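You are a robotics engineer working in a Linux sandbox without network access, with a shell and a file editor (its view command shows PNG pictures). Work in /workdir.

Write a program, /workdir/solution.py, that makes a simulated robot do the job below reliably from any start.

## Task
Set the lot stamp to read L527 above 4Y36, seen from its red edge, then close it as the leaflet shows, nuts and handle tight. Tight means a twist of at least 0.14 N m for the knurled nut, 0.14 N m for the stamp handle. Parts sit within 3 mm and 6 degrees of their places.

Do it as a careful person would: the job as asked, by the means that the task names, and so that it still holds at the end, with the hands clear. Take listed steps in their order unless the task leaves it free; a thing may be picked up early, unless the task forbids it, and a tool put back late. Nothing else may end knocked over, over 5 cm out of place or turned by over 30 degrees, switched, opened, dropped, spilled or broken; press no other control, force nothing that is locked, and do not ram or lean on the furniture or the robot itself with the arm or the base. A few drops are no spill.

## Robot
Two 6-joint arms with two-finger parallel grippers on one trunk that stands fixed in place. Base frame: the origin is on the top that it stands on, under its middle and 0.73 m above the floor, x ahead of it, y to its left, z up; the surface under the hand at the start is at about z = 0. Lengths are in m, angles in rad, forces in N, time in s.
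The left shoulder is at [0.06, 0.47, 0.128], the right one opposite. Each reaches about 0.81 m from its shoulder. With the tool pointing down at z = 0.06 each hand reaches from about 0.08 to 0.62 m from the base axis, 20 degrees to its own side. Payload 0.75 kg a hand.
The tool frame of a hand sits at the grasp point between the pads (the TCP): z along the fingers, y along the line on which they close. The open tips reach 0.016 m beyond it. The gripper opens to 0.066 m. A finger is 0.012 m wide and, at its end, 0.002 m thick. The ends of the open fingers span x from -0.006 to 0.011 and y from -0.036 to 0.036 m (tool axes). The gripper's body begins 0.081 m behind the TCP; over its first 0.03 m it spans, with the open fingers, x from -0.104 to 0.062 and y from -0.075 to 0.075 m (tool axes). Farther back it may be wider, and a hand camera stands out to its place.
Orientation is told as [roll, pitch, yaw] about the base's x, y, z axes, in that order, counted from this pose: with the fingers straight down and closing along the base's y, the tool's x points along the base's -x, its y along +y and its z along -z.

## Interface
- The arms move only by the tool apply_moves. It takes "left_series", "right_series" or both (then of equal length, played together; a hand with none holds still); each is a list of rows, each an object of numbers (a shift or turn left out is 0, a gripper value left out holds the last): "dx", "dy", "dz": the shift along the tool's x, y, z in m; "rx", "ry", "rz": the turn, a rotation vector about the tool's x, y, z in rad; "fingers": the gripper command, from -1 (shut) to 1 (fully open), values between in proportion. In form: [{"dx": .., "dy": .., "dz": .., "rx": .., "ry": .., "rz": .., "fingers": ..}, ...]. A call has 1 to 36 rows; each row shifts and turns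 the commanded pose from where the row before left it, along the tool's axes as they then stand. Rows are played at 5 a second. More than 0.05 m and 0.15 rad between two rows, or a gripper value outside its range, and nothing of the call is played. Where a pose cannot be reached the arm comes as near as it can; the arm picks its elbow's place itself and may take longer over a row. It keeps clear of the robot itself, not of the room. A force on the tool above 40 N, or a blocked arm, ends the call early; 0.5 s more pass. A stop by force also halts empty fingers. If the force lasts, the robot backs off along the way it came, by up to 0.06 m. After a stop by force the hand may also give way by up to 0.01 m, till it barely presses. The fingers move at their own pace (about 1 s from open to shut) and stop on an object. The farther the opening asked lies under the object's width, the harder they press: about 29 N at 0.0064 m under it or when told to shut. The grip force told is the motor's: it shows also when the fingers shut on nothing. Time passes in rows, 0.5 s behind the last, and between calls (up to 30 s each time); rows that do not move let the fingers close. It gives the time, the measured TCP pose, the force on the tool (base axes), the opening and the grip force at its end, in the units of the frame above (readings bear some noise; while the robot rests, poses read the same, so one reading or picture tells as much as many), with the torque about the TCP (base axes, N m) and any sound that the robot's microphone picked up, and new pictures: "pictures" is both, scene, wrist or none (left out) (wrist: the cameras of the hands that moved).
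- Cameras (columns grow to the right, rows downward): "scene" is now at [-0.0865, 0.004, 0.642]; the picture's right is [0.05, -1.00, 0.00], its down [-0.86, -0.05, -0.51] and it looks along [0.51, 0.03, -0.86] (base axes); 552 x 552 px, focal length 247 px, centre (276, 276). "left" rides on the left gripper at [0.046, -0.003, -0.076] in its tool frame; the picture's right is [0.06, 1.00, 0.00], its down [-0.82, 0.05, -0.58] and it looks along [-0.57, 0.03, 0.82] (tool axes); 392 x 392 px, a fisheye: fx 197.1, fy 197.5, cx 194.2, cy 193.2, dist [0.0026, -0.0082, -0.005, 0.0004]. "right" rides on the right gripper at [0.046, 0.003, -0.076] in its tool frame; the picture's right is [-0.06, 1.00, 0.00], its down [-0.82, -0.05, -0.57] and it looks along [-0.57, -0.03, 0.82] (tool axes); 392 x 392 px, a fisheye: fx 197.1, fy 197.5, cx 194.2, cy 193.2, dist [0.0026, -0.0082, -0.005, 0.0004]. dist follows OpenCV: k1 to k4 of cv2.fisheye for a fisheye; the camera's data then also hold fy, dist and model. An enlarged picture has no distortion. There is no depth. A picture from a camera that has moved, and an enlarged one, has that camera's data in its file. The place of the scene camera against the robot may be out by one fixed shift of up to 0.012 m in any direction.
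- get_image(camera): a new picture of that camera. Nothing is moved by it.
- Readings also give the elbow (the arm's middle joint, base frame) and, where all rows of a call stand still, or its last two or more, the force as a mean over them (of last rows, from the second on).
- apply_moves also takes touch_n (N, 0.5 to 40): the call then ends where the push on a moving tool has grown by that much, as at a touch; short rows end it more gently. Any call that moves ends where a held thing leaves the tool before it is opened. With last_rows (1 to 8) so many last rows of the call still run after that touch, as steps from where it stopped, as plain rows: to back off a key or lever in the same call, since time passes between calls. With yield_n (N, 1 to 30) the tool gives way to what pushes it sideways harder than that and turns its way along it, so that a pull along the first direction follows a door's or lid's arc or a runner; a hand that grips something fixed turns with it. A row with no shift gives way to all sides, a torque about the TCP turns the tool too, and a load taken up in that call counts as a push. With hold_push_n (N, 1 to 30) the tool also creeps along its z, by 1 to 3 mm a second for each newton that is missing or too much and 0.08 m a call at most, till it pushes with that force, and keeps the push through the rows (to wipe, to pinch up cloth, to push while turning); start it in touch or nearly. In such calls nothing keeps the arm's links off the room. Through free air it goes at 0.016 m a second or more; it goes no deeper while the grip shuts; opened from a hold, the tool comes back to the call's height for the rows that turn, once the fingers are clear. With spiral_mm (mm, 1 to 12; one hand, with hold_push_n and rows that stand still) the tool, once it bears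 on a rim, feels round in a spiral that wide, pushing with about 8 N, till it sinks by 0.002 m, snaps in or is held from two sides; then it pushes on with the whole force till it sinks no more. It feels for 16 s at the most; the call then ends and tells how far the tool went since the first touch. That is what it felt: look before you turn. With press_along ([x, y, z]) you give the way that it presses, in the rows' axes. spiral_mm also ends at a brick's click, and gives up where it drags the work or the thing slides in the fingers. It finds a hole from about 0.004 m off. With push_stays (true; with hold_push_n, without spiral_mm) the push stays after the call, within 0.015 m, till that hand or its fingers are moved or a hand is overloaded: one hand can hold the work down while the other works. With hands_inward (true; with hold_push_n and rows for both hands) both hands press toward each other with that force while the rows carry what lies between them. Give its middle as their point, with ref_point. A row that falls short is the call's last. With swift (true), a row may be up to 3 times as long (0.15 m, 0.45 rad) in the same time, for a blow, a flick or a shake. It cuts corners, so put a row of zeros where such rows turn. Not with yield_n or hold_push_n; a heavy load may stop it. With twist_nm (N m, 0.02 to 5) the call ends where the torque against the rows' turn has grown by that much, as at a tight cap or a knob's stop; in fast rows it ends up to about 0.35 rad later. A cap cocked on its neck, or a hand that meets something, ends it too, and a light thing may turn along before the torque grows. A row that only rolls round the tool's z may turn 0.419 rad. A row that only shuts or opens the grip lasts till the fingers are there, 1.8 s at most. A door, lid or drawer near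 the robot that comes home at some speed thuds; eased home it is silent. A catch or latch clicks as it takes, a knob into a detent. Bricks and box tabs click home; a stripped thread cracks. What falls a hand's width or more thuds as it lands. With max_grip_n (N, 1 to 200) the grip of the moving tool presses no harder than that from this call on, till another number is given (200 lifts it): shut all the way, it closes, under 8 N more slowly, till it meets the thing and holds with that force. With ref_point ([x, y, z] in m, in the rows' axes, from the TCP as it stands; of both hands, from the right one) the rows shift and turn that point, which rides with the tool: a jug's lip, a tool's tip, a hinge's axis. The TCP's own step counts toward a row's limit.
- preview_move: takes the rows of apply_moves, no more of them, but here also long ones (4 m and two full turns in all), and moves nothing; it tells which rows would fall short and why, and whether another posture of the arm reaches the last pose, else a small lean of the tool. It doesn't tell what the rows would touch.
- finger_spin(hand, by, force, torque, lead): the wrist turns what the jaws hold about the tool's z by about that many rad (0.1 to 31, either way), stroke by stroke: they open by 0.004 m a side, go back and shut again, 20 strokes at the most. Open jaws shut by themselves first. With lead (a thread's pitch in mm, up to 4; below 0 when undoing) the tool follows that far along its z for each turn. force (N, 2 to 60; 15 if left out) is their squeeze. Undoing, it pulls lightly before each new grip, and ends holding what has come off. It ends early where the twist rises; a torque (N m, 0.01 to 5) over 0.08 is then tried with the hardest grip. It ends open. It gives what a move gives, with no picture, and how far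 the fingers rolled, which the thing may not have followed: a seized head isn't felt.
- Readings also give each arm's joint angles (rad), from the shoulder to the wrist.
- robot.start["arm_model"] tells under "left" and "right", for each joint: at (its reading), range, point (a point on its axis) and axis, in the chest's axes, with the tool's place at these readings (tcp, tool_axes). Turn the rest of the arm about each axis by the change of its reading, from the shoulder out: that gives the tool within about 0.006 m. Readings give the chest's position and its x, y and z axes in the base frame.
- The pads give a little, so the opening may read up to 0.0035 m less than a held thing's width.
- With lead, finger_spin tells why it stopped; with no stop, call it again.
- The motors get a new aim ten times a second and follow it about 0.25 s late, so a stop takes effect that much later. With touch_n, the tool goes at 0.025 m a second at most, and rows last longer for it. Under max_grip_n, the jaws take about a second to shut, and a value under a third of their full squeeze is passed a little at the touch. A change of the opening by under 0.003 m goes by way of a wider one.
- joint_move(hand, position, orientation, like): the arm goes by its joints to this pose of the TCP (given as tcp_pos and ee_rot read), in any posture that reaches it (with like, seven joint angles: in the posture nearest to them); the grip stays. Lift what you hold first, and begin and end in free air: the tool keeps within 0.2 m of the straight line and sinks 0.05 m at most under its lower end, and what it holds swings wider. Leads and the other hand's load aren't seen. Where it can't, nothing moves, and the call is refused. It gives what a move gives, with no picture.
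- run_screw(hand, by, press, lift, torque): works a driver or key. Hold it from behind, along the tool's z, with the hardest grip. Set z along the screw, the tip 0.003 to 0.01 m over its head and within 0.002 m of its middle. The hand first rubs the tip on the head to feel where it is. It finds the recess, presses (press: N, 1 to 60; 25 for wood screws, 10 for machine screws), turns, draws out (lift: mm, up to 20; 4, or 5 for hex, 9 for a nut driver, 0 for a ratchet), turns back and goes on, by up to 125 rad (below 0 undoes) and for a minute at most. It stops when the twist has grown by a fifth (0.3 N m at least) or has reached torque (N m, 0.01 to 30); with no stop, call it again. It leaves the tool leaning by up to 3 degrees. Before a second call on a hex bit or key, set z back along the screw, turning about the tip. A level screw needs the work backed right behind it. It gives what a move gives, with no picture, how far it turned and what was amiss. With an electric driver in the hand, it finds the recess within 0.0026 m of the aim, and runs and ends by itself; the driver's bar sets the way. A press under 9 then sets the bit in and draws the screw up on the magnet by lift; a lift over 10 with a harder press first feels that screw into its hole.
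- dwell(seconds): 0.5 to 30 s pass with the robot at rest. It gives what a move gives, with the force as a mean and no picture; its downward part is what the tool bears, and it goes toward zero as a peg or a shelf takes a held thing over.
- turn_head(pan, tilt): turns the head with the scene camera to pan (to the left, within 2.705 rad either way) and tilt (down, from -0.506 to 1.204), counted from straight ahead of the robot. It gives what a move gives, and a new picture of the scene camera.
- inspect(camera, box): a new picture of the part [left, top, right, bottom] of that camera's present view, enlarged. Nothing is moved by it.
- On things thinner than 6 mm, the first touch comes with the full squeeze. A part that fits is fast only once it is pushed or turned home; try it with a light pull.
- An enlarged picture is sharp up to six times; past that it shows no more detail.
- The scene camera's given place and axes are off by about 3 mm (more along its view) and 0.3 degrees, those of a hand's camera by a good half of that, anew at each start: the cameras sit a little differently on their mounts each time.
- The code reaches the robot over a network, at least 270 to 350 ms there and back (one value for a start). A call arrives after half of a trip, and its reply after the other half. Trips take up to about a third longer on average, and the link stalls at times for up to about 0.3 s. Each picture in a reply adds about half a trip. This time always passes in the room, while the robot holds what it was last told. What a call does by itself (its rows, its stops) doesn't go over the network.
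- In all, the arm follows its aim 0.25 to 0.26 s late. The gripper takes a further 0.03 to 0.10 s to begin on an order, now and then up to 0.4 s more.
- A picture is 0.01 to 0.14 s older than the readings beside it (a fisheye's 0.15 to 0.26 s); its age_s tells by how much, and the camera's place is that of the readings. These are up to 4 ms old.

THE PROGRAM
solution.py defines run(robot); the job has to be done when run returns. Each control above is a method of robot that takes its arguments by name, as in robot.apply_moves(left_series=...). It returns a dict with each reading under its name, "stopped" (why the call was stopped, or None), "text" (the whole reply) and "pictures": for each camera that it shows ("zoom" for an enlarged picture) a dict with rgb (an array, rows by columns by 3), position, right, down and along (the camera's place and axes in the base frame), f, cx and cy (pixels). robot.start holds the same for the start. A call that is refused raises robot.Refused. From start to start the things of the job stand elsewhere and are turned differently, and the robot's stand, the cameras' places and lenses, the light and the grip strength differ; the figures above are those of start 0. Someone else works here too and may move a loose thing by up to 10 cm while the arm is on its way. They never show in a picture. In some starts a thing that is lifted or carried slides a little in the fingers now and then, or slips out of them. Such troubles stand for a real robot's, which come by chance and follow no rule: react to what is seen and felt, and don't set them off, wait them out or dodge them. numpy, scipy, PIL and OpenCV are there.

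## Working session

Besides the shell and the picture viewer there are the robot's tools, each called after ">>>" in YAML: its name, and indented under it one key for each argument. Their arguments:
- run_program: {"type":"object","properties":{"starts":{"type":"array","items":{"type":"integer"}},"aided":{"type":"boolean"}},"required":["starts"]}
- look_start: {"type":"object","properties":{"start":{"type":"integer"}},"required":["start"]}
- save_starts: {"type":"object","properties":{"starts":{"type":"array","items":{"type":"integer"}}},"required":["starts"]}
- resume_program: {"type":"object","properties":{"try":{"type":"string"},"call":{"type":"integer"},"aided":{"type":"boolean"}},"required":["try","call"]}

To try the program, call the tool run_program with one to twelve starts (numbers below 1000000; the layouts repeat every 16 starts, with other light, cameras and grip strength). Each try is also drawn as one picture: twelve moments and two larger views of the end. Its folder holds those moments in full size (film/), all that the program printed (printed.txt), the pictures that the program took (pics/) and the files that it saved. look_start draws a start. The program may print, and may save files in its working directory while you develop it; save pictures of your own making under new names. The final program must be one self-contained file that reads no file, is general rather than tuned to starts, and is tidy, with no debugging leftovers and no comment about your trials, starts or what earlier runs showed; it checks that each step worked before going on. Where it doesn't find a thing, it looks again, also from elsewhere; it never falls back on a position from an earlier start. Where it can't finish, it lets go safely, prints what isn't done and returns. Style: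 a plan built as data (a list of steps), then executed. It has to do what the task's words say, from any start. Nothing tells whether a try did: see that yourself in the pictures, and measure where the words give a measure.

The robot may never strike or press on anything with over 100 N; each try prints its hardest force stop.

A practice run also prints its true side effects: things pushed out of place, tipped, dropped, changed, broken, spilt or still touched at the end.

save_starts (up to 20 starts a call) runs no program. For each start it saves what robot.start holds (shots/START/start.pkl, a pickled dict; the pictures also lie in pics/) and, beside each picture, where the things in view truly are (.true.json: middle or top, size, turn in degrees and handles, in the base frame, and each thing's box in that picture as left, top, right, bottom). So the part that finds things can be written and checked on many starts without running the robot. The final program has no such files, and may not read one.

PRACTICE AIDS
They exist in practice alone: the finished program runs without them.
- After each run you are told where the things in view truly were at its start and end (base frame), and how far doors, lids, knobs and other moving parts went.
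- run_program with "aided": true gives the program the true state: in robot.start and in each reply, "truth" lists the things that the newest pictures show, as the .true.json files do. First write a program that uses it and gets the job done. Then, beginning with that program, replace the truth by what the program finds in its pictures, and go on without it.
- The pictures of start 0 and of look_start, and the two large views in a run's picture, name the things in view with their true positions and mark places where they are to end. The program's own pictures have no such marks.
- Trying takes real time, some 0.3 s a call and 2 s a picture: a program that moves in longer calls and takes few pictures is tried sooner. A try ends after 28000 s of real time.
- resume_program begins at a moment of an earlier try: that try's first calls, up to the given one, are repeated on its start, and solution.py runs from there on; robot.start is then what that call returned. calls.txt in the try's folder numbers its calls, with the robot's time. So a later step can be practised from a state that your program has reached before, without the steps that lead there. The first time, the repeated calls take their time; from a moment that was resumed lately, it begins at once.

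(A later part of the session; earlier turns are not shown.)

```bash
cd /workdir; cat src/h_route.py src/i_job.py
```

```text
# ---------------------------------------------------------------- choosing hands and grips

Leg = collections.namedtuple("Leg", "cost hand grip side_room target fitting", defaults=[None] * 5)
MOST_LEAN, MOST_SLANT = 61 * DEG, 16 * DEG          # of the hand: anywhere, and while it fits a part
SIDE_ROOMS = [(8, 6, 0, 0), (6, 3, 0, 0.4), (4, 1, 0, 1.5), (3, 0, -1.5, 4)]  # opening, spare, least room; cost


class Router:
    """Finds how to take a thing to its place, if need be by way of a free spot on the bench."""

    def __init__(self, hands, thing, whim=0.0, seed=0):
        self.hands, self.thing, self.kind, self.bench = hands, thing, thing.kind, hands[0].bench
        self.whims = whim * np.random.default_rng(seed).random(len(self.kind.grips))
        self.known = {}

    def strain(self, hand, T, grip):
        """How awkward it is for a hand to hold the thing at a pose, and how far the fingers can open there."""
        tool, span = T @ inv(grip), self.kind.span(grip)
        key = hand.name, span, (tool.round(4) + 0).tobytes()
            self.known[key] = np.inf, 0
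            backed = [hand.lifted(tool @ pose(-back * Z), 0) for back in (0.02, 0.05)]
            if all(hand.reaches(near, 0.4) for near in backed + [tool, raised(tool, 0.02)]):
                for side, spare, least, cost in SIDE_ROOMS:
                    if all(hand.room_at(near, span + 2 * (side + spare) * MM, [self.thing]) > least * MM
                           for near in [tool] + backed) and hand.room_at(tool, span, [self.thing]) > least * MM:
                        stretch = np.interp(hand.links.slack(tool), [0.004, 0.015, 0.04], [4, 0.7, 0])
                        self.known[key] = cost + stretch + 0.15 * abs(hand.links.rough(tool)[5]), side * MM
                        break

    def leg(self, start, ends, fitting=False):
        """The best single move from one pose to any of some others."""
        kind, best = self.kind, Leg(np.inf)
        for end in ends:
            ups = np.stack([kind.grips[:, :3, :3] @ T[2, :3] for T in (start, end)])
            leans = np.arccos(-ups[..., 2].clip(-1, 1))
            usable = np.all((leans < MOST_LEAN) & (np.abs(ups[..., 1]) < 0.5), axis=0)
            costs = np.sum((leans / 0.45) ** 2, axis=0) + self.whims
            if fitting:
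                usable &= (leans[1] < MOST_SLANT) & (kind.span(kind.grips) == kind.width.max())
                costs += 20 * leans[1] + 25 * np.abs(kind.grips[:, 0, 0]) * (kind.shape.high[0] - kind.shape.high[1])
            for i in sorted(np.flatnonzero(usable), key=costs.__getitem__):
                for hand in self.hands:
                    slack = hand.links.slack(end @ inv(kind.grips[i])) if fitting else np.inf
                    cost = costs[i] + np.interp(slack, [0.008, 0.02, 0.045], [20, 6, 0])
                    for T in (end, start) if fitting else (start, end):
                        cost += self.strain(hand, T, kind.grips[i])[0] if cost < best.cost else 0
                    if cost < best.cost:
                        best = Leg(cost, hand, kind.grips[i], self.strain(hand, start, kind.grips[i])[1], end, fitting)
        return best

    def spots(self):
        """Free points of the bench top, the roomiest and handiest first."""
        points = np.array([(x, y, 0.004) for x in np.arange(0.1, 0.5, 0.015) for y in np.arange(-0.36, 0.37, 0.015)])
        room = self.bench.room(points, [self.thing], most=0.05 + self.kind.shape.high[0])
        worth = np.where(room > 0.022 + self.kind.shape.high[1], room - 0.1 * norm(points - 0.26 * X), -np.inf)
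        for _ in range(12):
            best = points[worth.argmax()]
            if worth.max() > -np.inf:
                yield best * [1, 1, 0]
            worth[norm(points - best) < 0.055] = -np.inf

    def lays(self, spot, rests):
        """The poses in which the thing can be left at a spot."""
        for rest, yaw in itertools.product(rests, ANY_WAY):
            T = flat(spot, yaw * DEG) @ pose(-carry(rest, self.kind.shape.middle) * [1, 1, 0]) @ rest
            if self.bench.room(carry(T, self.kind.skin), [self.thing]).min() > 0.012:
                yield T

    def first_leg(self, goals):
        """The first move on the best way to any of the goals; with none, the best move to a free spot."""
        best = self.leg(self.thing.pose, goals, fitting=True)
        rests = [rest for rest, _ in self.kind.rests]
        for lying, least in (False, 3), (True, 60):
            for rank, spot in enumerate(self.spots() if best.cost > least else ()):
                onward = list(self.lays(spot, rests[:1])) if lying else goals
                for T in self.lays(spot, rests[1:3] if lying else rests[:1]):
                    leg = self.leg(self.thing.pose, [T])
                    cost = least + 0.15 * rank + leg.cost
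                    if cost < best.cost:
                        cost += min(self.leg(T, onward, fitting=onward is goals).cost, 25 + 20 * abs(spot[1]))
                        best = leg._replace(cost=cost) if cost < best.cost else best
                if rank > 2 and best.cost < least + 22:
                    break
        if best.hand is None:
            raise Setback(f"no hand can take the {self.thing}")
        return best

    def unloading(self, hand):
        """Where a hand can put down the thing that it holds."""
        rests = [rest for rest, _ in self.kind.rests]
        for spot in self.spots():
            choices = [(self.strain(hand, T, hand.grip)[0] + tilt_of(T), T) for T in self.lays(spot, rests)
                       if tilt_of(T @ inv(hand.grip)) > np.pi - MOST_LEAN]
            cost, T = min(choices, key=lambda choice: choice[0], default=(np.inf, None))
            if cost < np.inf:
                return T
        raise Setback(f"there is no room to put down the {self.thing}")


# ---------------------------------------------------------------- the job

VIEWPOINTS = [(0.24, 0, 0, 0), (0.19, 70, 0, 0), (0.22, 140, 20, 40), (0.23, 30, 25, -70),  # distance, yaw,
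              (0.26, 0, 30, 0), (0.23, -30, 25, 70), (0.22, -140, 20, -40), (0.19, -70, 0, 0)]  # lean, its side


class Job:
    """The steps of the plan. Each raises Setback unless it has seen or felt that it worked."""

    def __init__(self, robot):
        self.robot, self.bench = robot, Bench()
        self.hands = [Hand(robot, name, self.bench) for name in ("left", "right")]
        self.out = None                            # the hand that is over the bench
        self.head_error = np.zeros(3)              # where the hands find things, less where the head sees them
        self.fitted = {}
        self.attempt = 0

    def bring_out(self, hand):
        if self.out not in (None, hand):
            self.out.park()
        self.out = hand
        return hand

    def hands_near(self, thing):
        return sorted(self.hands, key=lambda hand: abs(norm(thing.middle - hand.links.shoulder) - 0.2))

    def hand_over(self, thing):
        """A hand that can look at a thing, if possible the one that is out."""
        handy = self.out and norm(thing.middle - self.out.links.shoulder) < 0.55
        return self.out if handy else self.bring_out(self.hands_near(thing)[0])

    def free_hand(self):
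        """Put down whatever is in the fingers, or let go of it where it is."""
        hand = self.out
        if hand is None:
            return
        hand.send([], rest=5)
        if hand.holds():
            hand.rise(0.03)
            hand.set_down(Router([hand], hand.held).unloading(hand), look=False)
        else:
            hand.let_go()

    def recover(self):
        self.free_hand()
        self.look_over()

    # -- getting ready

    def raise_hands(self):
        for hand in self.hands:
            hand.renew_command()
            hand.go(hand.lifted(hand.tool, 0.28))

    def look_over(self):
        """Find everything on the bench anew, with both arms out of the way."""
        for hand in self.hands:
            hand.park(PARKING[self.attempt // 2 % 2])
        self.out, bench, stamp = None, self.bench, self.bench.stamp
        survey = Survey(overhead(self.robot), [hand.links.shoulder for hand in self.hands], self.head_error)
        cover, bench.things = bench.cover, []
        bench.fixtures, bench.boards = survey.fixtures(), survey.boards()
        seen = survey.parts(PLATES, bench) if cover is not bench.frame else survey.frame(bench, stamp)
        bench.things = stamp or seen[:1]
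        if not bench.things:
            raise Setback("the frame is not to be seen")
        if not stamp:
            bench.frame, bench.frame.seat = seen[0], np.eye(4)
        elif seen:
            poses = [seen[0].pose @ flat([0, 0, 0], turn) for turn in cover.kind.turns]
            T = min(poses, key=lambda T: norm(gap(T, cover.pose)[3:]))
            middle = survey.view.ground(survey.view.project(T[:3, 3]), cover.seat[2, 3])
            bench.move_stamp(cover, flat(middle, yaw_of(T)))
        for kind in (PLATES, HANDLES, NUTS, TYPES):
            bench.things += survey.parts(kind, bench) if kind is not bench.cover.kind else []

    def calibrate(self, rank):
        """Look at the frame from several sides to learn how far an arm's readings are out."""
        frame = self.bench.frame
        hand = self.bring_out(self.hands_near(frame)[rank])
        prior, sightings, fingers_seen = frame.pose, [], False
        hand.offsets, hand.mount = np.zeros(6), hand.seen_mount
        for distance, yaw, lean, side in VIEWPOINTS:
            T = hand.viewpoint(frame.middle, distance, [yaw], lean * DEG * rot(side * DEG * Z) @ -Y, floor=0.085)
            if T is None:
                continue
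            hand.travel(T, opening=FULL_OPENING)
            fingers_seen = fingers_seen or hand.find_fingers()
            reach, turn = (0.045, 9) if len(sightings) < 2 else (0.012, 3)
            view = hand.look_round(FRAME, frame.pose, reach / 2)
            guesses = [frame.pose @ flat([0, 0, 0], a * DEG) for a in sorted(range(-turn, turn + 1, 3), key=abs)]
            fit = measure(view, FRAME, guesses, reach, [0.02] * 3 + [0.1] * 3, hand.hiding(frame))
            if fit.match > 0.5 and fit.count > 150:
                sightings.append((hand.q, view.camera, fit))
                frame.pose, misfit = hand.calibrate(sightings, prior, np.array([3 - rank, 3 - rank, 0.5, 1, 1, 5]) * MM)
                if misfit > 2.5:
                    raise Setback("the frame has moved")
        if len(sightings) < 4:
            raise Setback(f"the {hand.name} hand's camera did not find the frame")
        if rank == 0:
            self.head_error = gap(frame.pose, prior)[:3] * [1, 1, 0]
            self.bench.shift(self.head_error)

    # -- fitting the parts

    def hunt(self, place):
        """Search the stamp with a hand's camera for a part that the head has not found."""
        bench, kind = self.bench, place.kind
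        hand = self.hand_over(bench.frame)
        hand.hover(bench.frame)
        spots = carry(bench.frame.pose, np.array(list(itertools.product(range(-66, 67, 33), (-30, 0, 30), [0]))) * MM)
        hunches = [raised(place.poses(bench.frame)[0], kind.thread)]
        hunches += [pose(spot + bench.floor_at(spot) * Z) for spot in spots]
        for T in hunches:
            thing = hand.make_out(Thing(kind, T))
            if thing.sign == place.sign and thing.sureness() > 1.6 * GOOD_MATCH[kind.shape]:
                break
            if thing.sign is None and thing.match > 0.65 and bench.room(thing.middle[None])[0] > 2 * MM:
                break
        else:
            raise Setback(f"the {place} is not to be seen")
        bench.things.append(thing)
        return thing

    def choose(self, place):
        """The loose part for a place; failing that, one whose sign does not show or may have been misread."""
        spot = place.poses(self.bench.frame)[0][:3, 3]
        things = [thing for thing in self.bench.loose if thing.kind is place.kind
                  and (thing.sign == place.sign or not thing.scouted
                       or thing.sign is None and tilt_of(thing.pose) > 30 * DEG)]
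        things.sort(key=lambda thing: (thing.sign != place.sign, thing.legibility, norm(thing.middle - spot)))
        return things[0] if things else self.hunt(place)

    def in_the_way(self, place, wanted):
        """Some other loose thing that lies where a part has to go."""
        kind = place.kind
        body = np.concatenate([kind.shape.middle + share * (kind.skin - kind.shape.middle) for share in (0.3, 0.7, 1)])
        points = carry(place.poses(self.bench.frame)[0], body)
        return next((other for other in self.bench.loose if other is not wanted
                     and other.shape.distance(carry(inv(other.pose), points)).min() < 3 * MM), None)

    def confirm(self, thing, place):
        """Count a part that is at its place as fitted if it looks so, or else find out how it lies."""
        frame = self.bench.frame
        if self.out.sits(thing, place):
            thing.pose = raised(place.nearest(frame, thing.pose), thing.thread_left)
            thing.seat, self.fitted[place] = inv(frame.pose) @ thing.pose, thing
        else:
            self.out.scout(thing)

    def fit(self, place):
        """Take the right part to its place, turning it or passing it on by way of the bench where need be."""
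        for _ in range(16):
            if place in self.fitted:
                return self.fitted[place]
            wanted = self.choose(place)
            thing = self.in_the_way(place, wanted) or wanted
            goals = place.poses(self.bench.frame) if thing is wanted else []
            if not thing.scouted:
                self.hand_over(thing).scout(thing)
            else:
                leg = Router(self.hands, thing, whim=min(0.5 * self.attempt, 2), seed=self.attempt).first_leg(goals)
                hand = self.bring_out(leg.hand)
                hand.pick(thing, leg.grip, leg.side_room)
                if leg.fitting:
                    hand.insert(place, leg.target)
                else:
                    hand.set_down(leg.target)
            for _ in range(2):
                if goals and place not in self.fitted and norm(gap(thing.pose, goals[0])[:3]) < 0.02:
                    self.confirm(thing, place)
        raise Setback(f"the {place} does not get to its place")

    def check(self, places):
        for place in places:
            self.fit(place)
        hand = self.hand_over(self.bench.frame)
        hand.hover(self.bench.frame)
        for place in places:
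            thing = self.fitted[place]
            if not hand.sits(thing, place):
                self.fitted.pop(place).seat = None
                raise Setback(f"the {thing} does not sit right")

    def turner(self, thing):
        hand = max(self.hands, key=lambda hand: len(hand.rolls(thing)) * (1.3 if hand is self.out else 1))
        if len(hand.rolls(thing)) < 6:
            raise Setback(f"no hand can turn the {thing}")
        return self.bring_out(hand)

    def run_down(self, place, short):
        thing = self.fit(place)
        if thing.thread_left > short + 0.02 * MM:
            self.turner(thing).run_down(thing, place, short)

    def tighten(self, place):
        thing = self.fitted[place]
        self.turner(thing).tighten(thing, TIGHT)


TIGHT = 0.14 * 1.5
TILL_SNUG = -2 * MM
LETTERING = [Place(TYPES, (x, y, 0), sign) for (x, y), sign in zip(POCKETS, "L527" "4Y36")]
BACK = Place(PLATES, (0, 0, 28))
FIRST_NUT, SECOND_NUT = (Place(NUTS, (x, y, 34)) for x, y in STUDS)
GRIP = Place(HANDLES, (0, 0, 48))

PLAN = [
    ("raise the hands", Job.raise_hands),
    ("look over the bench", Job.look_over),
    ("calibrate the nearer arm", Job.calibrate, 0),
    ("calibrate the other arm", Job.calibrate, 1),
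    *[(f"set the {place.sign}", Job.fit, place) for place in LETTERING],
    ("proofread the types", Job.check, LETTERING),
    ("put on the back plate", Job.fit, BACK),
    # One nut alone would lever the plate up, so the first stops just short of it.
    ("run down the first nut", Job.run_down, FIRST_NUT, 0.15 * MM),
    ("run down the second nut", Job.run_down, SECOND_NUT, TILL_SNUG),
    ("tighten the first nut", Job.tighten, FIRST_NUT),
    ("tighten the second nut", Job.tighten, SECOND_NUT),
    ("run down the handle", Job.run_down, GRIP, TILL_SNUG),
    ("tighten the handle", Job.tighten, GRIP),
]
ATTEMPTS = 8


def carry_out(job, title, action, *arguments):
    for job.attempt in range(ATTEMPTS):
        try:
            if job.attempt:
                job.recover()
            action(job, *arguments)
            return True
        except (Setback, job.robot.Refused) as trouble:
            print(f"Could not {title}: {trouble}.")
    return False


def run(robot):
    job = Job(robot)
    undone = list(itertools.dropwhile(lambda step: carry_out(job, *step), PLAN))
    for tidy in [job.free_hand] * bool(undone) + [hand.park for hand in job.hands]:
        try:
            tidy()
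        except (Setback, robot.Refused) as trouble:
            print(f"While clearing the hands: {trouble}.")
    print("Not done: " + "; ".join(step[0] for step in undone) if undone else "The stamp is set and closed.")
```

```bash
cd /workdir; cat src/e_signs.py src/f_survey.py; cat dev/ed.py dev/o.sh; cat dev/tracew.py dev/logw.py
```

```text
# ---------------------------------------------------------------- telling the parts in a picture

SIGN_ART = {"L5274Y": """
    .##+........ .+########.. ...+####+... .#########+. ......###+.. ##+......##+
    .##+........ .+########.. ..########.. .#########+. .....+###+.. +##.....+##+
    .##+........ .+##........ .+##+..+##+. .......+##+. .....####+.. .##+....##+.
    .##+........ .+##........ .+##....##+. .......+#+.. ....##+##+.. .+##+..+##..
    .##+........ .+##........ ........##+. ......+##... ...+#+.##+.. ..##+..##+..
    .##+........ .+#######+.. .......+##.. ......##+... ...##..##+.. ..+##+###...
    .##+........ .+########.. ......+##+.. .....+##.... ..##+..##+.. ...+####+...
    .##+........ .+++...+##+. .....+##+... .....##+.... .+#+...##+.. ....###+....
    .##+........ ........###. ....###+.... ....+##..... .##....##+.. ....+##+....
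    .##+........ ........###. ...###+..... ....##+..... +##########+ ....+##.....
    .##+........ .+++....###. ..###+...... ...+##+..... +##########+ ....+##.....
    .###........ .###+..+##+. .+##+....... ...+##...... ......+##+.. ....+##.....
    .##########+ .+########.. .#########+. ...###...... .......##+.. ....+##.....
    .##########+ ..+#####+... .##########. ...###...... .......##+.. ....+##.....
""", "3689M": """
    ...#####+... ...+####+... ..+######... ..+#####+... ............
    ..########.. ..+#######.. .+###++###.. .+###+###+.. ###.....+##+
    .###...+##.. ..##+..+##+. .###...+##.. .###...###.. ###+....###+
    .+++...+##+. .+##........ .###...+##+. .##+....##+. ####....###+
    .......+##.. .+##........ .+##...+##.. .##+....##+. ##+#...+#+#+
    ......+##+.. .##+.+##+... ..###++##+.. .##+...+##+. ##+#+..##+#+
    ....+###+... .#########.. ...#####+... .###+..###+. ##.#+..#++#+
    ....+####+.. .###+..+##+. .+##+.+###.. ..########+. ##.##.+#.+#+
    .......+##+. .###....###. .##+....##+. ...+##+.##+. ##.+#+##.+#+
    ........##+. .###....###. .##+....##+. ........##+. ##..###+.+#+
    .##+....##+. .+##....###. .##+....##+. ..++...+##.. ##..###..+#+
    .###...+##+. ..##+..+##+. .###...+##+. .+##..+##+.. ##..+##..+#+
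    .+########.. ..+#######.. .+#######+.. ..#######... ++...+....+.
    ..+#####+... ...+####+... ...+####+... ...+###+.... ............
"""}


def sign_template(rows):
    """An underlined sign as printed on a type's back, at two pixels to the millimetre."""
    ink = np.pad([[".+#".index(mark) for mark in row] for row in rows + [mark * 12 for mark in "..+#"]], [(1,), (2,)])
    return -cv2.GaussianBlur(cv2.resize(ink.astype(np.float32), None, fx=2, fy=2), (0, 0), 0.7)


SIGNS = {sign: sign_template(art.split()[i::len(signs)]) for signs, art in SIGN_ART.items()
         for i, sign in enumerate(signs)}
LEGIBLE = 0.75
GOOD_MATCH = {FRAME: 0.4, TYPE: 0.38, PLATE: 0.38, NUT: 0.35, HANDLE: 0.25, STUD: 0.35}


def read_sign(view, T):
    """How well the back of a type matches a sign, that sign, and the pose in which it reads upright."""
    if unit(view.eye - T[:3, 3]) @ T[:3, 2] < 0.35:
        return 0, None, T
    back = np.dstack(np.broadcast_arrays(np.arange(-9.75, 10, 0.5), np.arange(11.75, -12, -0.5)[:, None], 28)) * MM
    readings = []
    for turn in np.arange(4) * 90 * DEG:
        turned = T @ flat([0, 0, 0], turn)
        face = cv2.GaussianBlur(view.colours(carry(turned, back)).mean(-1), (0, 0), 0.7)
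        face /= cv2.blur(cv2.morphologyEx(face, cv2.MORPH_CLOSE, np.ones((11, 11))), (5, 5)) + 1
        for sign, template in SIGNS.items():
            _, score, _, (column, row) = cv2.minMaxLoc(cv2.matchTemplate(face, template, cv2.TM_CCOEFF_NORMED))
            readings.append((score, sign, turned @ pose(np.array([column - 4, 4 - row, 0]) * 0.5 * MM)))
    return max(readings, key=lambda reading: reading[0])


def spread_in(axes, shifts, turns):
    """A covariance of poses, from standard deviations in millimetres and degrees along some axes."""
    root = np.kron(np.eye(2), axes[:3, :3]) * np.r_[np.array(shifts) * MM, np.array(turns) * DEG]
    return root @ root.T


def at_rest(height=1.0, lean=0.3):
    return spread_in(np.eye(3), (4, 4, height), (lean, lean, 5))


def measure(view, shape, guesses, reach, spread, others=(), keep=2):
    """The best fit of a shape near any of the guessed poses."""
    wide = max(4, 1.2 * MM * view.scale(carry(guesses[0], shape.middle)))
    fits = [refine(view, shape, T, spread, others, wide) for _, T in sweep(view, shape, guesses, reach, others, keep)]
    fit = max(fits, key=lambda fit: fit.match, default=Fit(guesses[0]))
    return refine(view, shape, fit.pose, spread, others) if fit.match else fit


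def recognise(view, kind, pixel, floor, reach, spread, others=()):
    """The part of some kind that shows near a pixel, in whichever way it rests."""
    found = []
    for rest, yaws in kind.rests:
        top = carry(rest, kind.shape.middle) * [1, 1, 0] + carry(rest, kind.shape.corners)[:, 2].max() * kind.bulk * Z
        there = view.ground(pixel, floor + top[2])
        guesses = [flat(there, yaw) @ pose(-top) @ rest for yaw in yaws]
        fit = measure(view, kind.shape, guesses, reach, spread, others, keep=3)
        score, sign, T = read_sign(view, fit.pose) if kind is TYPES else (0, None, None)
        if score > LEGIBLE:
            fit = refine(view, TYPE, T, spread, others)
            found.append(Thing(kind, fit.pose, fit.match, sign, score))
            if tilt_of(T) < 20 * DEG and fit.match > GOOD_MATCH[TYPE]:
                break
        else:
            found.append(Thing(kind, fit.pose, fit.match))
    return max(found, key=Thing.sureness)


# ---------------------------------------------------------------- the view from the head

BENCH_LOW, BENCH_HIGH = np.array([-0.08, -0.74]), np.array([0.80, 0.74])
OVERHEAD_SCALE = 1800


def lens_matrix(picture):
    return np.array([[picture["f"], 0, picture["cx"] - 0.5], [0, picture["f"], picture["cy"] - 0.5], [0, 0, 1]])


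def overhead(robot):
    """Enlarged pictures of the whole bench, joined into one as if the head looked straight down."""
    wide = robot.turn_head(pan=0, tilt=0.95)["pictures"]["scene"]
    camera = pose(wide["position"], np.stack([-Y, -X, -Z], axis=1))
    cy, cx = (BENCH_HIGH - camera[:2, 3]) * OVERHEAD_SCALE
    height, width = ((BENCH_HIGH - BENCH_LOW) * OVERHEAD_SCALE).astype(int)
    joined = dict(f=camera[2, 3] * OVERHEAD_SCALE, cx=cx, cy=cy)

    def warped(picture, image, how=cv2.INTER_CUBIC):
        turn = camera[:3, :3].T @ camera_pose(picture)[:3, :3]
        return cv2.warpPerspective(image, lens_matrix(joined) @ turn @ np.linalg.inv(lens_matrix(picture)),
                                   (width, height), flags=how)

    backdrop = warped(wide, wide["rgb"])
    joined["rgb"] = backdrop.astype(np.float32)
    size = len(wide["rgb"])
    spots = np.array([(x, y, 0) for x in np.arange(-0.04, 0.79, 0.02) for y in np.arange(-0.68, 0.69, 0.02)
                      if x > 0.12 or abs(y) < 0.42])
    pixels = View(wide, camera_pose(wide)).project(spots).clip(0, size - 1)
    stride = size // 6 - 2
    for corner in np.unique((pixels - pixels.min(0)) // stride, axis=0) * stride + pixels.min(0):
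        left, top = np.minimum(corner, size - size // 6).astype(int).tolist()
        tile = robot.inspect(camera="scene", box=[left, top, left + size // 6, top + size // 6])["pictures"]["zoom"]
        inside = warped(tile, np.pad(np.ones((size - 6, size - 6), np.uint8), 3), cv2.INTER_NEAREST) > 0
        colours = warped(tile, tile["rgb"])[inside]
        joined["rgb"][inside] = colours * (backdrop[inside].mean(0) / colours.mean(0))
    return View(joined, camera)


class Survey:
    """One look over the bench. Warmth is a colour scale: 0 on the bench top, -1 on grey, over 0 on wood and brass."""

    def __init__(self, view, shoulders, shift):
        self.view = view
        logs = np.log(cv2.GaussianBlur(view.rgb, (0, 0), 1.3) + 4)
        height, width = view.clear.shape
        middle = np.s_[height // 4::8, width // 6:-width // 6:8]
        red, green, blue = np.moveaxis(logs, -1, 0)
        warmth, redness = (tint - np.median(tint[middle]) for tint in (red - blue, red - green))
        grey = -np.percentile(warmth[middle], 5)
        self.warmth, self.redness = warmth / grey, redness / grey
        self.tint = View(dict(rgb=np.dstack([100 * np.exp(self.warmth.clip(-1, 0.6)) - 30] * 3), f=view.f,
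                              cx=view.centre[0] + 0.5, cy=view.centre[1] + 0.5), view.camera, blur=1.5)
        self.place_camera(shoulders)
        self.view.camera = self.tint.camera = pose(shift) @ view.camera
        self.top = self.bench_top()
        stump = MAST.points[MAST.points[:, 2] < 0.06]
        self.open = (self.top > 0) & ~self.silhouette(np.r_[stump, stump - 0.3 * X])
        for shoulder in shoulders:
            for part in (ARM_BASE.points[:, 2] < 0.01, norm(ARM_BASE.points[:, :2]) < 0.1):
                self.open &= ~self.silhouette(ARM_BASE.points[part] + shoulder * [1, 1, 0])

    def place_camera(self, shoulders):
        """Mend the camera's given place by the arms' foot plates, which stand where the shoulders are."""
        feet = Lines([ARM_FOOT * [1, np.sign(y), 1] + [x, y, 0] for x, y, _ in shoulders], spacing=4)
        spread = spread_in(np.eye(3), (10, 10, 8), (0.05, 0.05, 0.4))
        fit = measure(self.tint, feet, [pose(z * MM * Z) for z in (0, -5, 5, -10, 10)], 0.025, spread)
        if fit.match > 0.5:
            self.view.camera = self.tint.camera = inv(fit.pose) @ self.view.camera

    def bench_top(self):
        _, labels, stats, _ = cv2.connectedComponentsWithStats(np.uint8(self.share(self.warmth > -0.3, 25) > 0.97))
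        top = np.zeros(labels.shape, np.uint8)
        largest = np.uint8(labels == 1 + stats[1:, cv2.CC_STAT_AREA].argmax())
        cv2.fillConvexPoly(top, cv2.convexHull(cv2.findNonZero(largest)), 1)
        return np.uint8(self.share(top, 18) > 0.01)

    @staticmethod
    def share(mask, size):
        """The share of a mask within squares of some millimetres."""
        return cv2.blur(np.float32(mask), (int(size * MM * OVERHEAD_SCALE) | 1,) * 2)

    def patches(self, mask, size, least, apart):
        """The pixels round which a mask is densest, the best first."""
        density = self.share(self.share(mask & self.open, size), size / 3)
        for _ in range(30):
            _, best, _, pixel = cv2.minMaxLoc(density)
            if best < least:
                break
            yield np.array(pixel, float)
            cv2.circle(density, pixel, int(apart * MM * OVERHEAD_SCALE), 0, -1)

    def silhouette(self, points, margin=0):
        mask = np.zeros(self.top.shape, np.uint8)
        hull = cv2.convexHull(np.rint(self.view.project(points)).astype(np.int32))
        cv2.fillConvexPoly(mask, hull, 1)
        cv2.polylines(mask, [hull], True, 1, 2 * margin + 1)
        return mask > 0

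    def bare(self, covered):
        """The part of a white or grey thing's silhouette in which nothing warmer shows."""
        return covered & (self.warmth < np.percentile(self.warmth[covered], 25) + 0.25)

    def outlined(self, shape, point, reach):
        """Fit a flat outline that stands about square to the robot."""
        guesses = [flat(point * [1, 1, 0], yaw * DEG) for yaw in sorted(np.arange(-15, 16, 1.5), key=abs)]
        return measure(self.tint, shape, guesses, reach, at_rest(0.1, 0.02), keep=3)

    def fixtures(self):
        """The wall behind the bench and the leaflet, whose drawings are left out of the picture from here on."""
        far_edge = self.view.ground(np.array([self.top.shape[1] / 2, self.top.any(1).argmax()]), 0)
        found = [(WALL, pose(far_edge))]
        for pixel in itertools.islice(self.patches(self.warmth < -0.5, 180, 0.7, 200), 1):
            fit = self.outlined(LEAFLET_FOOT, self.view.ground(pixel, 0) - 0.1 * X, 0.22)
            fit = self.outlined(LEAFLET_FOOT, fit.pose[:3, 3], 0.02)
            if fit.match > 0.4:
                found.append((LEAFLET, fit.pose @ LEAFLET_LEAN))
                sheet = self.silhouette(carry(fit.pose @ LEAFLET_LEAN, LEAFLET.corners[:4]), 2)
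                self.open &= ~self.bare(sheet) & (self.share(sheet, 50) < 0.999)
        return found

    def boards(self):
        fits = [self.outlined(BOARD, self.view.ground(pixel, 0), 0.06)
                for pixel in itertools.islice(self.patches(self.warmth > 0.12, 270, 0.35, 260), 2)]
        boards = [fit.pose for fit in fits if fit.match > 0.3]
        boards.sort(key=lambda T: -measure(self.view, RAILS, [T], 0.003, at_rest(0.1, 0.02)).match)
        return [(BOARD, T) for T in boards] + [(RAILS, T) for T in boards[:1]]

    def find(self, kind, pixel, reach, bench):
        """Recognise a part at the height of what lies under it."""
        loose = [thing for thing in bench.loose if thing.kind is not PLATES]
        floor = bench.floor_at(self.view.ground(pixel, 0.004 + kind.bulk * kind.shape.high[2]), loose + [RAILS])
        spread = at_rest(4, 4) if kind is PLATES else at_rest(0.5)
        return recognise(self.view, kind, pixel, floor * (kind is not FRAMES), reach, spread)

    def red_edge(self, T):
        strip = np.c_[np.linspace(-70, 70, 30), np.full(30, -44.5), np.full(30, 13)] * MM
        return np.mean(sample(self.redness, self.view.project(carry(T, strip))) > 0.3)

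    def greys(self):
        return itertools.islice(self.patches(self.warmth < -0.6, 75, 0.5, 85), 4)

    def frame(self, bench, stamp):
        fits = []
        for pixel in self.greys():
            T = self.find(FRAMES, pixel, 0.05, bench).pose
            for turned in (T, T @ flat([0, -2.9 * MM, 0], np.pi)):
                fitted = [(thing.shape, turned @ thing.seat) for thing in stamp[1:]]
                fit = measure(self.view, FRAME, [turned], 0.005, at_rest(0.5), fitted)
                if fit.match > 0.35 and self.red_edge(fit.pose) > 0.25:
                    fits.append(fit)
        return [Thing(FRAMES, fit.pose) for fit in sorted(fits, key=lambda fit: -fit.match)]

    def marks(self, kind):
        """Where a kind's colour shows; the size and density of its patches; how far off their middle it may be."""
        if kind is PLATES:
            return self.warmth < -0.6, 70, 0.5, 0.05
        if kind is HANDLES:
            return (self.redness > 0.25) & (self.redness > 0.3 * self.warmth), 30, 0.6, 0.025
        if kind is NUTS:
            return (self.warmth > 0.65) & (self.redness < 0.5 * self.warmth), 18, 0.25, 0.012
        return self.warmth < -0.3, 17, 0.5, 0.018

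    def parts(self, kind, bench):
        """The parts of one kind, apart from the things already on the bench, the surest first."""
        colour, size, least, reach = self.marks(kind)
        free = np.ones(self.top.shape, bool)
        for thing in bench.things:
            covered = self.silhouette(carry(thing.pose, thing.shape.points), 3)
            free &= ~(self.bare(covered) if thing.kind in (FRAMES, PLATES) and kind is not PLATES else covered)
        parts = []
        for _ in range(2):
            pixels = self.patches(free & colour, size, least, 1.3 * size)
            found = [self.find(kind, pixel, reach, bench) for pixel in pixels]
            for thing in sorted(found, key=Thing.sureness, reverse=True):
                points = carry(thing.pose, thing.shape.points)
                covered = self.silhouette(points)
                if (thing.sureness() > GOOD_MATCH[kind.shape] and bench.room(thing.middle[None])[0] > 0
                        and (colour & free)[covered].mean() > 0.6 * least):
                    parts.append(thing)
                    free &= ~covered
                    if kind is not PLATES:
                        self.view.blank(points, 2)
        return parts
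import glob
def sub(old,new,count=1):
    hits=[f for f in sorted(glob.glob('/workdir/src/*.py')) if old in open(f).read()]
    assert len(hits)>=1,('NOT FOUND',old[:80])
    n=sum(open(f).read().count(old) for f in hits)
    assert count==0 or n==count,('COUNT',n,old[:80])
    for f in hits:
        s=open(f).read();open(f,'w').write(s.replace(old,new))
def between(a,b,new):
    hits=[f for f in sorted(glob.glob('/workdir/src/*.py')) if a in open(f).read()]
    assert len(hits)==1,(hits,a)
    s=open(hits[0]).read();assert s.count(a)==1,a
    i=s.index(a);j=s.index(b,i+len(a)) if b else len(s)
    open(hits[0],'w').write(s[:i]+new+s[j:])
#!/bin/bash
# o.sh RUN from to [exclude]
awk -v a=$2 -v b=$3 'match($0,/\[[0-9]+ t/){n=substr($0,RSTART+1,RLENGTH-3)+0} n>=a&&n<=b' /workdir/runs/$1/out.txt | grep -v -E "${4:-recognise|track|pick (PLATE|NUT|HANDLE|TYPE)}" | sed 's/look_over \(.\{130\}\).*/look_over \1/; s/true knurled n//; s/true stamp han//; s/^ *//; s/; the commanded pose.*//; s/ t[0-9]*\]/]/' | cut -c1-150


import time as _time, base64, zlib
_G=globals()
def _nm(s): return next((k for k,v in _G.items() if v is s),'?')
def things_of(r):
    tr=r.get('truth') or [];tr=tr['things'] if isinstance(tr,dict) else tr
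    return [t for t in tr if 'foot_top_z' in t]
def _extra(r): return [l for l in r['text'].split('\n') if not l.startswith(('time','left_','right_','chest','head','truth','left joints','right joints'))]
def _at(): return '[%d t%.0f]'%(LOG.n,LOG.t)
_measure=measure
def measure(view,shape,guesses,reach,spread,others=(),keep=2):
    f=_measure(view,shape,guesses,reach,spread,others,keep);by=sys._getframe(1).f_code.co_name
    if len(view.rgb)<600:
        if by=='examine':by=sys._getframe(2).f_code.co_name
        print('   ',_at(),by,_nm(shape),'m%.2f n%d'%(f.match,f.count),show6(gap(f.pose,guesses[0])))
        LOG.note(tag=_nm(shape),cam=view.camera,pose=f.pose,guesses=guesses,reach=reach,spread=spread,others=[(_nm(s),T) for s,T in others],blur=view.blur,clear=zlib.compress(np.packbits(view.clear).tobytes()),match=f.match,by=by)
    return f
def _true(thing):
    for n,k,r in LOG.log[::-1]:
        if things_of(r):
            c=[t for t in things_of(r) if thing.kind.name in t['name']];t=min(c,key=lambda t:norm(thing.middle-t['centre']),default=None)
            return 'true %s %s y%.0f t%.0f'%(t['name'][:9],(np.array(t['centre'])/MM).round(),t['yaw'],t['tilt']) if t else ''
    return ''
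def _after(cls,name,text):
    old=getattr(cls,name)
    def new(s,*a,**k):
        r=old(s,*a,**k);t=text(s,r,*a)
        if t:print('  ',_at(),name,t)
        return r
    setattr(cls,name,new)
def _F(h): return 'o%.1f F%s M%.2f'%(h.opening/MM,np.array(h.reply[h.name+'_force']),h.twist)
def _th(t): return '%s %s y%.0f t%.0f'%(t,(t.middle/MM).round(),yaw_of(t.pose)/DEG,tilt_of(t.pose)/DEG)
_after(Router,'first_leg',lambda s,g,goals:'%s %s c%.1f side %d lean %d,%d %s'%(_th(s.thing),g.hand.name,g.cost,g.side_room/MM,*[180.5-tilt_of(T@inv(g.grip))/DEG for T in (s.thing.pose,g.target)],'FIT' if g.fitting else g.target[:2,3]))
_after(Hand,'scout',lambda h,r,t:h.name+' '+_th(t)+' '+_true(t))
_after(Hand,'pick',lambda h,r,t,g,s:_F(h)+show6(gap(h.grip,g)))
_after(Hand,'aim',lambda h,r,m:show6(gap(h.links.forward(h.lowering(m[2,3])+h.offsets)@h.grip,m))+' z%.1f'%(gap(h.tool@h.grip,m)[2]/MM))
_after(Hand,'push_home',lambda h,r,G:'%s %s %s %s'%(h.held.kind.name,r,show6(gap(h.tool@h.grip,G)),_F(h)))
_after(Hand,'sits',lambda h,r,t,p:'%s %s %s'%(r,t,_true(t)))
_after(Hand,'stroke',lambda h,r,t,*a:'%s roll %.2f left %.2f z %.1f %s %s'%(r,h.roll,t.thread_left/MM,t.seat[2,3]/MM,_F(h),_true(t)))
_after(Hand,'set_down',lambda h,r,*a:'done')
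_after(Arm,'take',lambda h,r,reply:' '.join(_extra(reply))[:200] if LOG.n else '')
_after(Job,'look_over',lambda j,r:'; '.join(_th(t) for t in [j.bench.frame]+j.bench.loose))
_after(Job,'calibrate',lambda j,r,*a:'%s %s %s %s %s'%(j.out.name,j.out.offsets/DEG,show6(gap(j.out.seen_mount,j.out.read_mount)),show6(gap(j.out.mount,j.out.seen_mount)),j.head_error/MM))
class _P(pickle.Pickler):
    def persistent_id(s,o):
        if o is LOG:return 'LOG'
        if isinstance(o,(Kind,Shape,Place)) or (isinstance(o,type) and _G.get(o.__name__) is o):
            return ('L',LETTERING.index(o)) if isinstance(o,Place) and o.sign else _nm(o)
class _U(pickle.Unpickler):
    def persistent_load(s,i): return LETTERING[i[1]] if isinstance(i,tuple) else _G[i]
_carry=carry_out
def carry_out(job,title,*a):
    keep=[(h.reply,h.lens) for h in job.hands]
    for h in job.hands:h.reply=None;h.lens=dict(h.lens,rgb=[0]*392)
    b=io.BytesIO();_P(b).dump(job);LOG.note(state=base64.b64encode(zlib.compress(b.getvalue())).decode(),title=title)
    for h,k in zip(job.hands,keep):h.reply,h.lens=k
    print('==',_at(),title,'cpu %.0f'%_time.process_time());LOG.save()
    if title==_G.get('STOP'):raise KeyboardInterrupt
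    return _carry(job,title,*a)
_run=run
@logged
def run(robot):
    global Job,PLAN
    if 'STATE' in _G:
        job=_U(io.BytesIO(zlib.decompress(base64.b64decode(STATE)))).load();LOG.n=CALL
        PLAN=PLAN[[s[0] for s in PLAN].index(TITLE):];real=Job
        real.__new__=lambda c,*a:job;real.__init__=lambda *a:None
    try:_run(robot)
    except KeyboardInterrupt:pass


import pickle, sys, io, traceback
class Log:
    def __init__(s,robot):
        s.r=robot;s.log=[];s.start=robot.start;s.Refused=robot.Refused;s.n=0;s.t=0
        s.add('start',{},robot.start)
    def add(s,name,kw,r):
        d={k:v for k,v in r.items() if k!='pictures'};d['n']=s.n;s.t=r.get('time',s.t)
        d['pictures']={c:{k:v for k,v in p.items() if k!='rgb'} for c,p in (r.get('pictures') or {}).items()}
        s.log.append((name,kw,d))
    def note(s,**k): s.log.append(('note',dict(k,n=s.n),{}))
    def __getattr__(s,name):
        def f(**kw):
            s.n+=1;r=getattr(s.r,name)(**kw);s.add(name,kw,r);return r
        return f
    def save(s): pickle.dump(s.log,open('log.pkl','wb'))
np.set_printoptions(precision=2,suppress=True,linewidth=200)
def show6(v): return '[%.2f %.2f %.2f | %.2f %.2f %.2f]'%(*(v[:3]/MM),*(v[3:]/DEG))
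def logged(main):
    def run(robot):
        global LOG
        LOG=Log(robot);old=sys.stdout;sys.stdout=open('out.txt','w',buffering=1)
        try: main(LOG)
        except Exception: traceback.print_exc(file=sys.stdout);old.write('CRASH '+traceback.format_exc()[-300:])
        finally: sys.stdout.close();sys.stdout=old;LOG.save()
    return run
```

```bash
cd /workdir; ls runs | tail -12; grep -n -E "^==|Could not" runs/018_start69/out.txt | cut -c1-200
```

```text
016_start50
016_start51
016_start53
016_start56
016_start59
017_start59
018_start64
018_start67
018_start69
018_start70
018_start75
018_start76
1:== [0 t0] raise the hands cpu 1
2:== [4 t6] look over the bench cpu 1
3:== [24 t22] calibrate the nearer arm cpu 14
12:== [42 t99] calibrate the other arm cpu 19
20:== [61 t173] set the L cpu 25
34:== [88 t223] set the 5 cpu 26
56:== [142 t299] set the 2 cpu 28
70:== [173 t352] set the 7 cpu 29
90:== [233 t439] set the 4 cpu 32
104:== [270 t508] set the Y cpu 33
124:== [318 t580] set the 3 cpu 35
144:== [360 t667] set the 6 cpu 38
164:== [407 t764] proofread the types cpu 42
180:Could not proofread the types: the type 4 does not sit right.
218:== [471 t854] put on the back plate cpu 69
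247:== [533 t962] run down the first nut cpu 75
306:== [746 t1388] run down the second nut cpu 80
313:Could not run down the second nut: the fingers did not get round the nut.
315:Could not run down the second nut: the right arm fell short of its aim.
317:Could not run down the second nut: the right arm fell short of its aim.
319:Could not run down the second nut: the right arm stopped in row 2 (right hand): the force on the tool passed its limit at 47 N (the readings are from after the stop); the commanded pose is now the
347:Could not run down the second nut: the back plate is not where it was.
380:Could not run down the second nut: the back plate is not where it was.
414:Could not run down the second nut: the back plate is not where it was.
448:Could not run down the second nut: the back plate is not where it was.
```

```bash
cd /workdir; cat dev/pc.py dev/fits.py dev/lib.py dev/t43.py | head -150
```

```text
from lib import *
import sys,base64,zlib,io
G=globals()
class U(pickle.Unpickler):
    def persistent_load(s,i): return LETTERING[i[1]] if isinstance(i,tuple) else G.get(i)
def job_at(L,n):
    k=[k for nm,k,r in L if nm=='note' and 'state' in k and k['n']<=n][-1]
    return U(io.BytesIO(zlib.decompress(base64.b64decode(k['state'])))).load()
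def things_of(r):
    tr=r.get('truth') or [];tr=tr['things'] if isinstance(tr,dict) else tr
    return [t for t in tr if 'centre' in t]
if __name__=='__main__':
    run,a,b,name=sys.argv[1],int(sys.argv[2]),int(sys.argv[3]),sys.argv[4]
    L=log(run);J=job_at(L,a)
    for nm,k,r in L:
        if nm=='note' and a<=k['n']<=b and 'cam' in k and len(sys.argv)>5:print('   ',k['n'],k['by'],k['tag'],'%.2f'%k['match'],k['pose'][:3,3]/MM)
        if nm not in('apply_moves','joint_move') or not a<=r['n']<=b:continue
        h=J.hands['right_series' in k or k.get('hand')=='right'];h.take(r);p=carry(h.tool,PAD)
        t=min([t for t in things_of(r) if name in t['name']],key=lambda t:norm(p-t['centre']),default=None)
        print(r['n'],len(k.get(h.name+'_series',[])),'pad',(p/MM).round(1),'roll %.2f o%.1f M%.2f'%(h.roll,h.opening/MM,h.twist),np.array(r[h.name+'_force']).round(),'' if t is None else '%s y%.0f t%.0f'%((np.array(t['centre'])/MM).round(1),t['yaw'],t['tilt']),(r['stopped'] or '')[28:50])
from lib import *
import sys
def view_of(k):
    v=View(pic(k['file']),k['cam'],k['blur']);v.clear=np.unpackbits(np.frombuffer(__import__('zlib').decompress(k['clear']),np.uint8) if isinstance(k['clear'],bytes) else k['clear'])[:v.clear.size].reshape(v.clear.shape);return v
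def others_of(k): return [(globals()[n],T) for n,T in k['others']]
def show(k,size=300):
    v=view_of(k);im=draw(v,[(globals()[k['tag']],k['pose'],others_of(k))],size/len(v.rgb))
    m=cv2.resize(v.clear,im.shape[:2]);im[cv2.morphologyEx(m,cv2.MORPH_GRADIENT,np.ones((2,2)))>0]=(255,0,0)
    return label(im,'%d %s %.2f'%(k['n'],k['by'],k['match']))
if __name__=='__main__':
    ims=[]
    for a in sys.argv[1:]:
        if 'start' in a:L,N=notes(a)
        else: ims+=[k for k in N if k['n']==int(a) and 'cam' in k][-1:]
    s=380 if len(ims)<=8 else 300
    grid([show(k,s) for k in ims],min(len(ims),4 if s==380 else 5))
import glob as _g
from data import *
for _f in sorted(_g.glob('/workdir/src/*.py')):
    exec(compile(open(_f).read(),_f,'exec'))
np.set_printoptions(precision=2,suppress=True,linewidth=200)
def draw(view,items,k=2,crop=None):
    im=cv2.resize(view.rgb,None,fx=k,fy=k,interpolation=cv2.INTER_CUBIC).clip(0,255).astype(np.uint8) if crop is None else None
    o=np.zeros(2)
    if crop is not None:
        c,h=crop;o=np.rint(view.project(c)).astype(int)-h
        im=cv2.resize(cv2.getRectSubPix(view.rgb,(2*h,2*h),(float(o[0]+h-.5),float(o[1]+h-.5))),None,fx=k,fy=k,interpolation=cv2.INTER_CUBIC).clip(0,255).astype(np.uint8)
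    for n,it in enumerate(items):
        col=[(0,255,0),(255,0,255),(0,255,255),(255,255,0)][n%4]
        for p in view.outline(*it)[1]:
            q=(p-o+.5)*k-.5
            cv2.circle(im,(int(q[0]*16),int(q[1]*16)),10,col,-1,cv2.LINE_AA,4)
    return im
def show6(v): return '[%6.2f %6.2f %6.2f | %5.2f %5.2f %5.2f]'%(*(v[:3]/MM),*(v[3:]/DEG))
def label(im,t):
    im=np.ascontiguousarray(im);cv2.putText(im,t,(3,14),0,.45,(255,255,0),1,cv2.LINE_AA);return im
class Fake:
    def __init__(s,L): s.start=L[0][2]
def notes(run):
    L=log(run);P=sorted(glob.glob(f'/workdir/runs/{run}/pics/*_zoom.png'),key=lambda p:int(os.path.basename(p).split('_')[0]));out=[];f=None
    P=iter(P[max(0,len(P)-sum(n=='inspect' for n,_,_ in L)):])
    for n,k,r in L:
        if n=='inspect':f=next(P,None);r['file']=f
        if n=='note':out.append(dict(k,file=f))
    return L,out
from pc import *
for run in ['018_start76','018_start75','018_start69','016_start50']:
    L=log(run);A={n:Arm(Fake(L),n) for n in('left','right')};D={n:[] for n in A}
    for nm,k,r in L:
        if nm in('apply_moves','joint_move'):
            for a in A.values():a.take(r)
        if nm=='inspect' and k['camera'] in A:
            a=A[k['camera']];D[a.name].append((a.reading,camera_pose(r['pictures']['zoom']),r['n']))
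    for n in A:
        a=A[n]
        def f(x):return np.array([gap(C,nudged(np.eye(4),x[:6])@R@nudged(np.eye(4),x[6:])@a.read_mount)*[1,1,1,.2,.2,.2] for R,C,_ in D[n]]).ravel()/MM
        s=least_squares(lambda x:np.r_[f(x),x*10],np.zeros(12),loss='soft_l1',f_scale=.2,x_scale=1e-3);e=f(s.x).reshape(-1,6)
        print(run[-2:],n[0],show6(s.x[:6]),show6(s.x[6:]),np.median(abs(e),0)*1.48)
        by={k['n']:k.get('by') for nm,k,r in L if nm=='note' and 'by' in k};import collections
        big=collections.Counter((by.get(c),tuple(v[:3].round())) for (R,C,c),v in zip(D[n],e) if norm(v[:3])>1.2);print('    ',[(b,tuple(map(int,v)),c) for (b,v),c in big.most_common(9)])
        q=[(r['n'],np.array(r[n+'_tcp_pos'])-a.links.forward(np.array(r[n+'_joint angles'])[Linkage.JOINTS])[:3,3]) for nm,k,r in L if nm=='apply_moves' and n+'_series' in k];print('    tcp-fk',np.mean([v for _,v in q],0)/MM,np.std([v for _,v in q],0)/MM)
```

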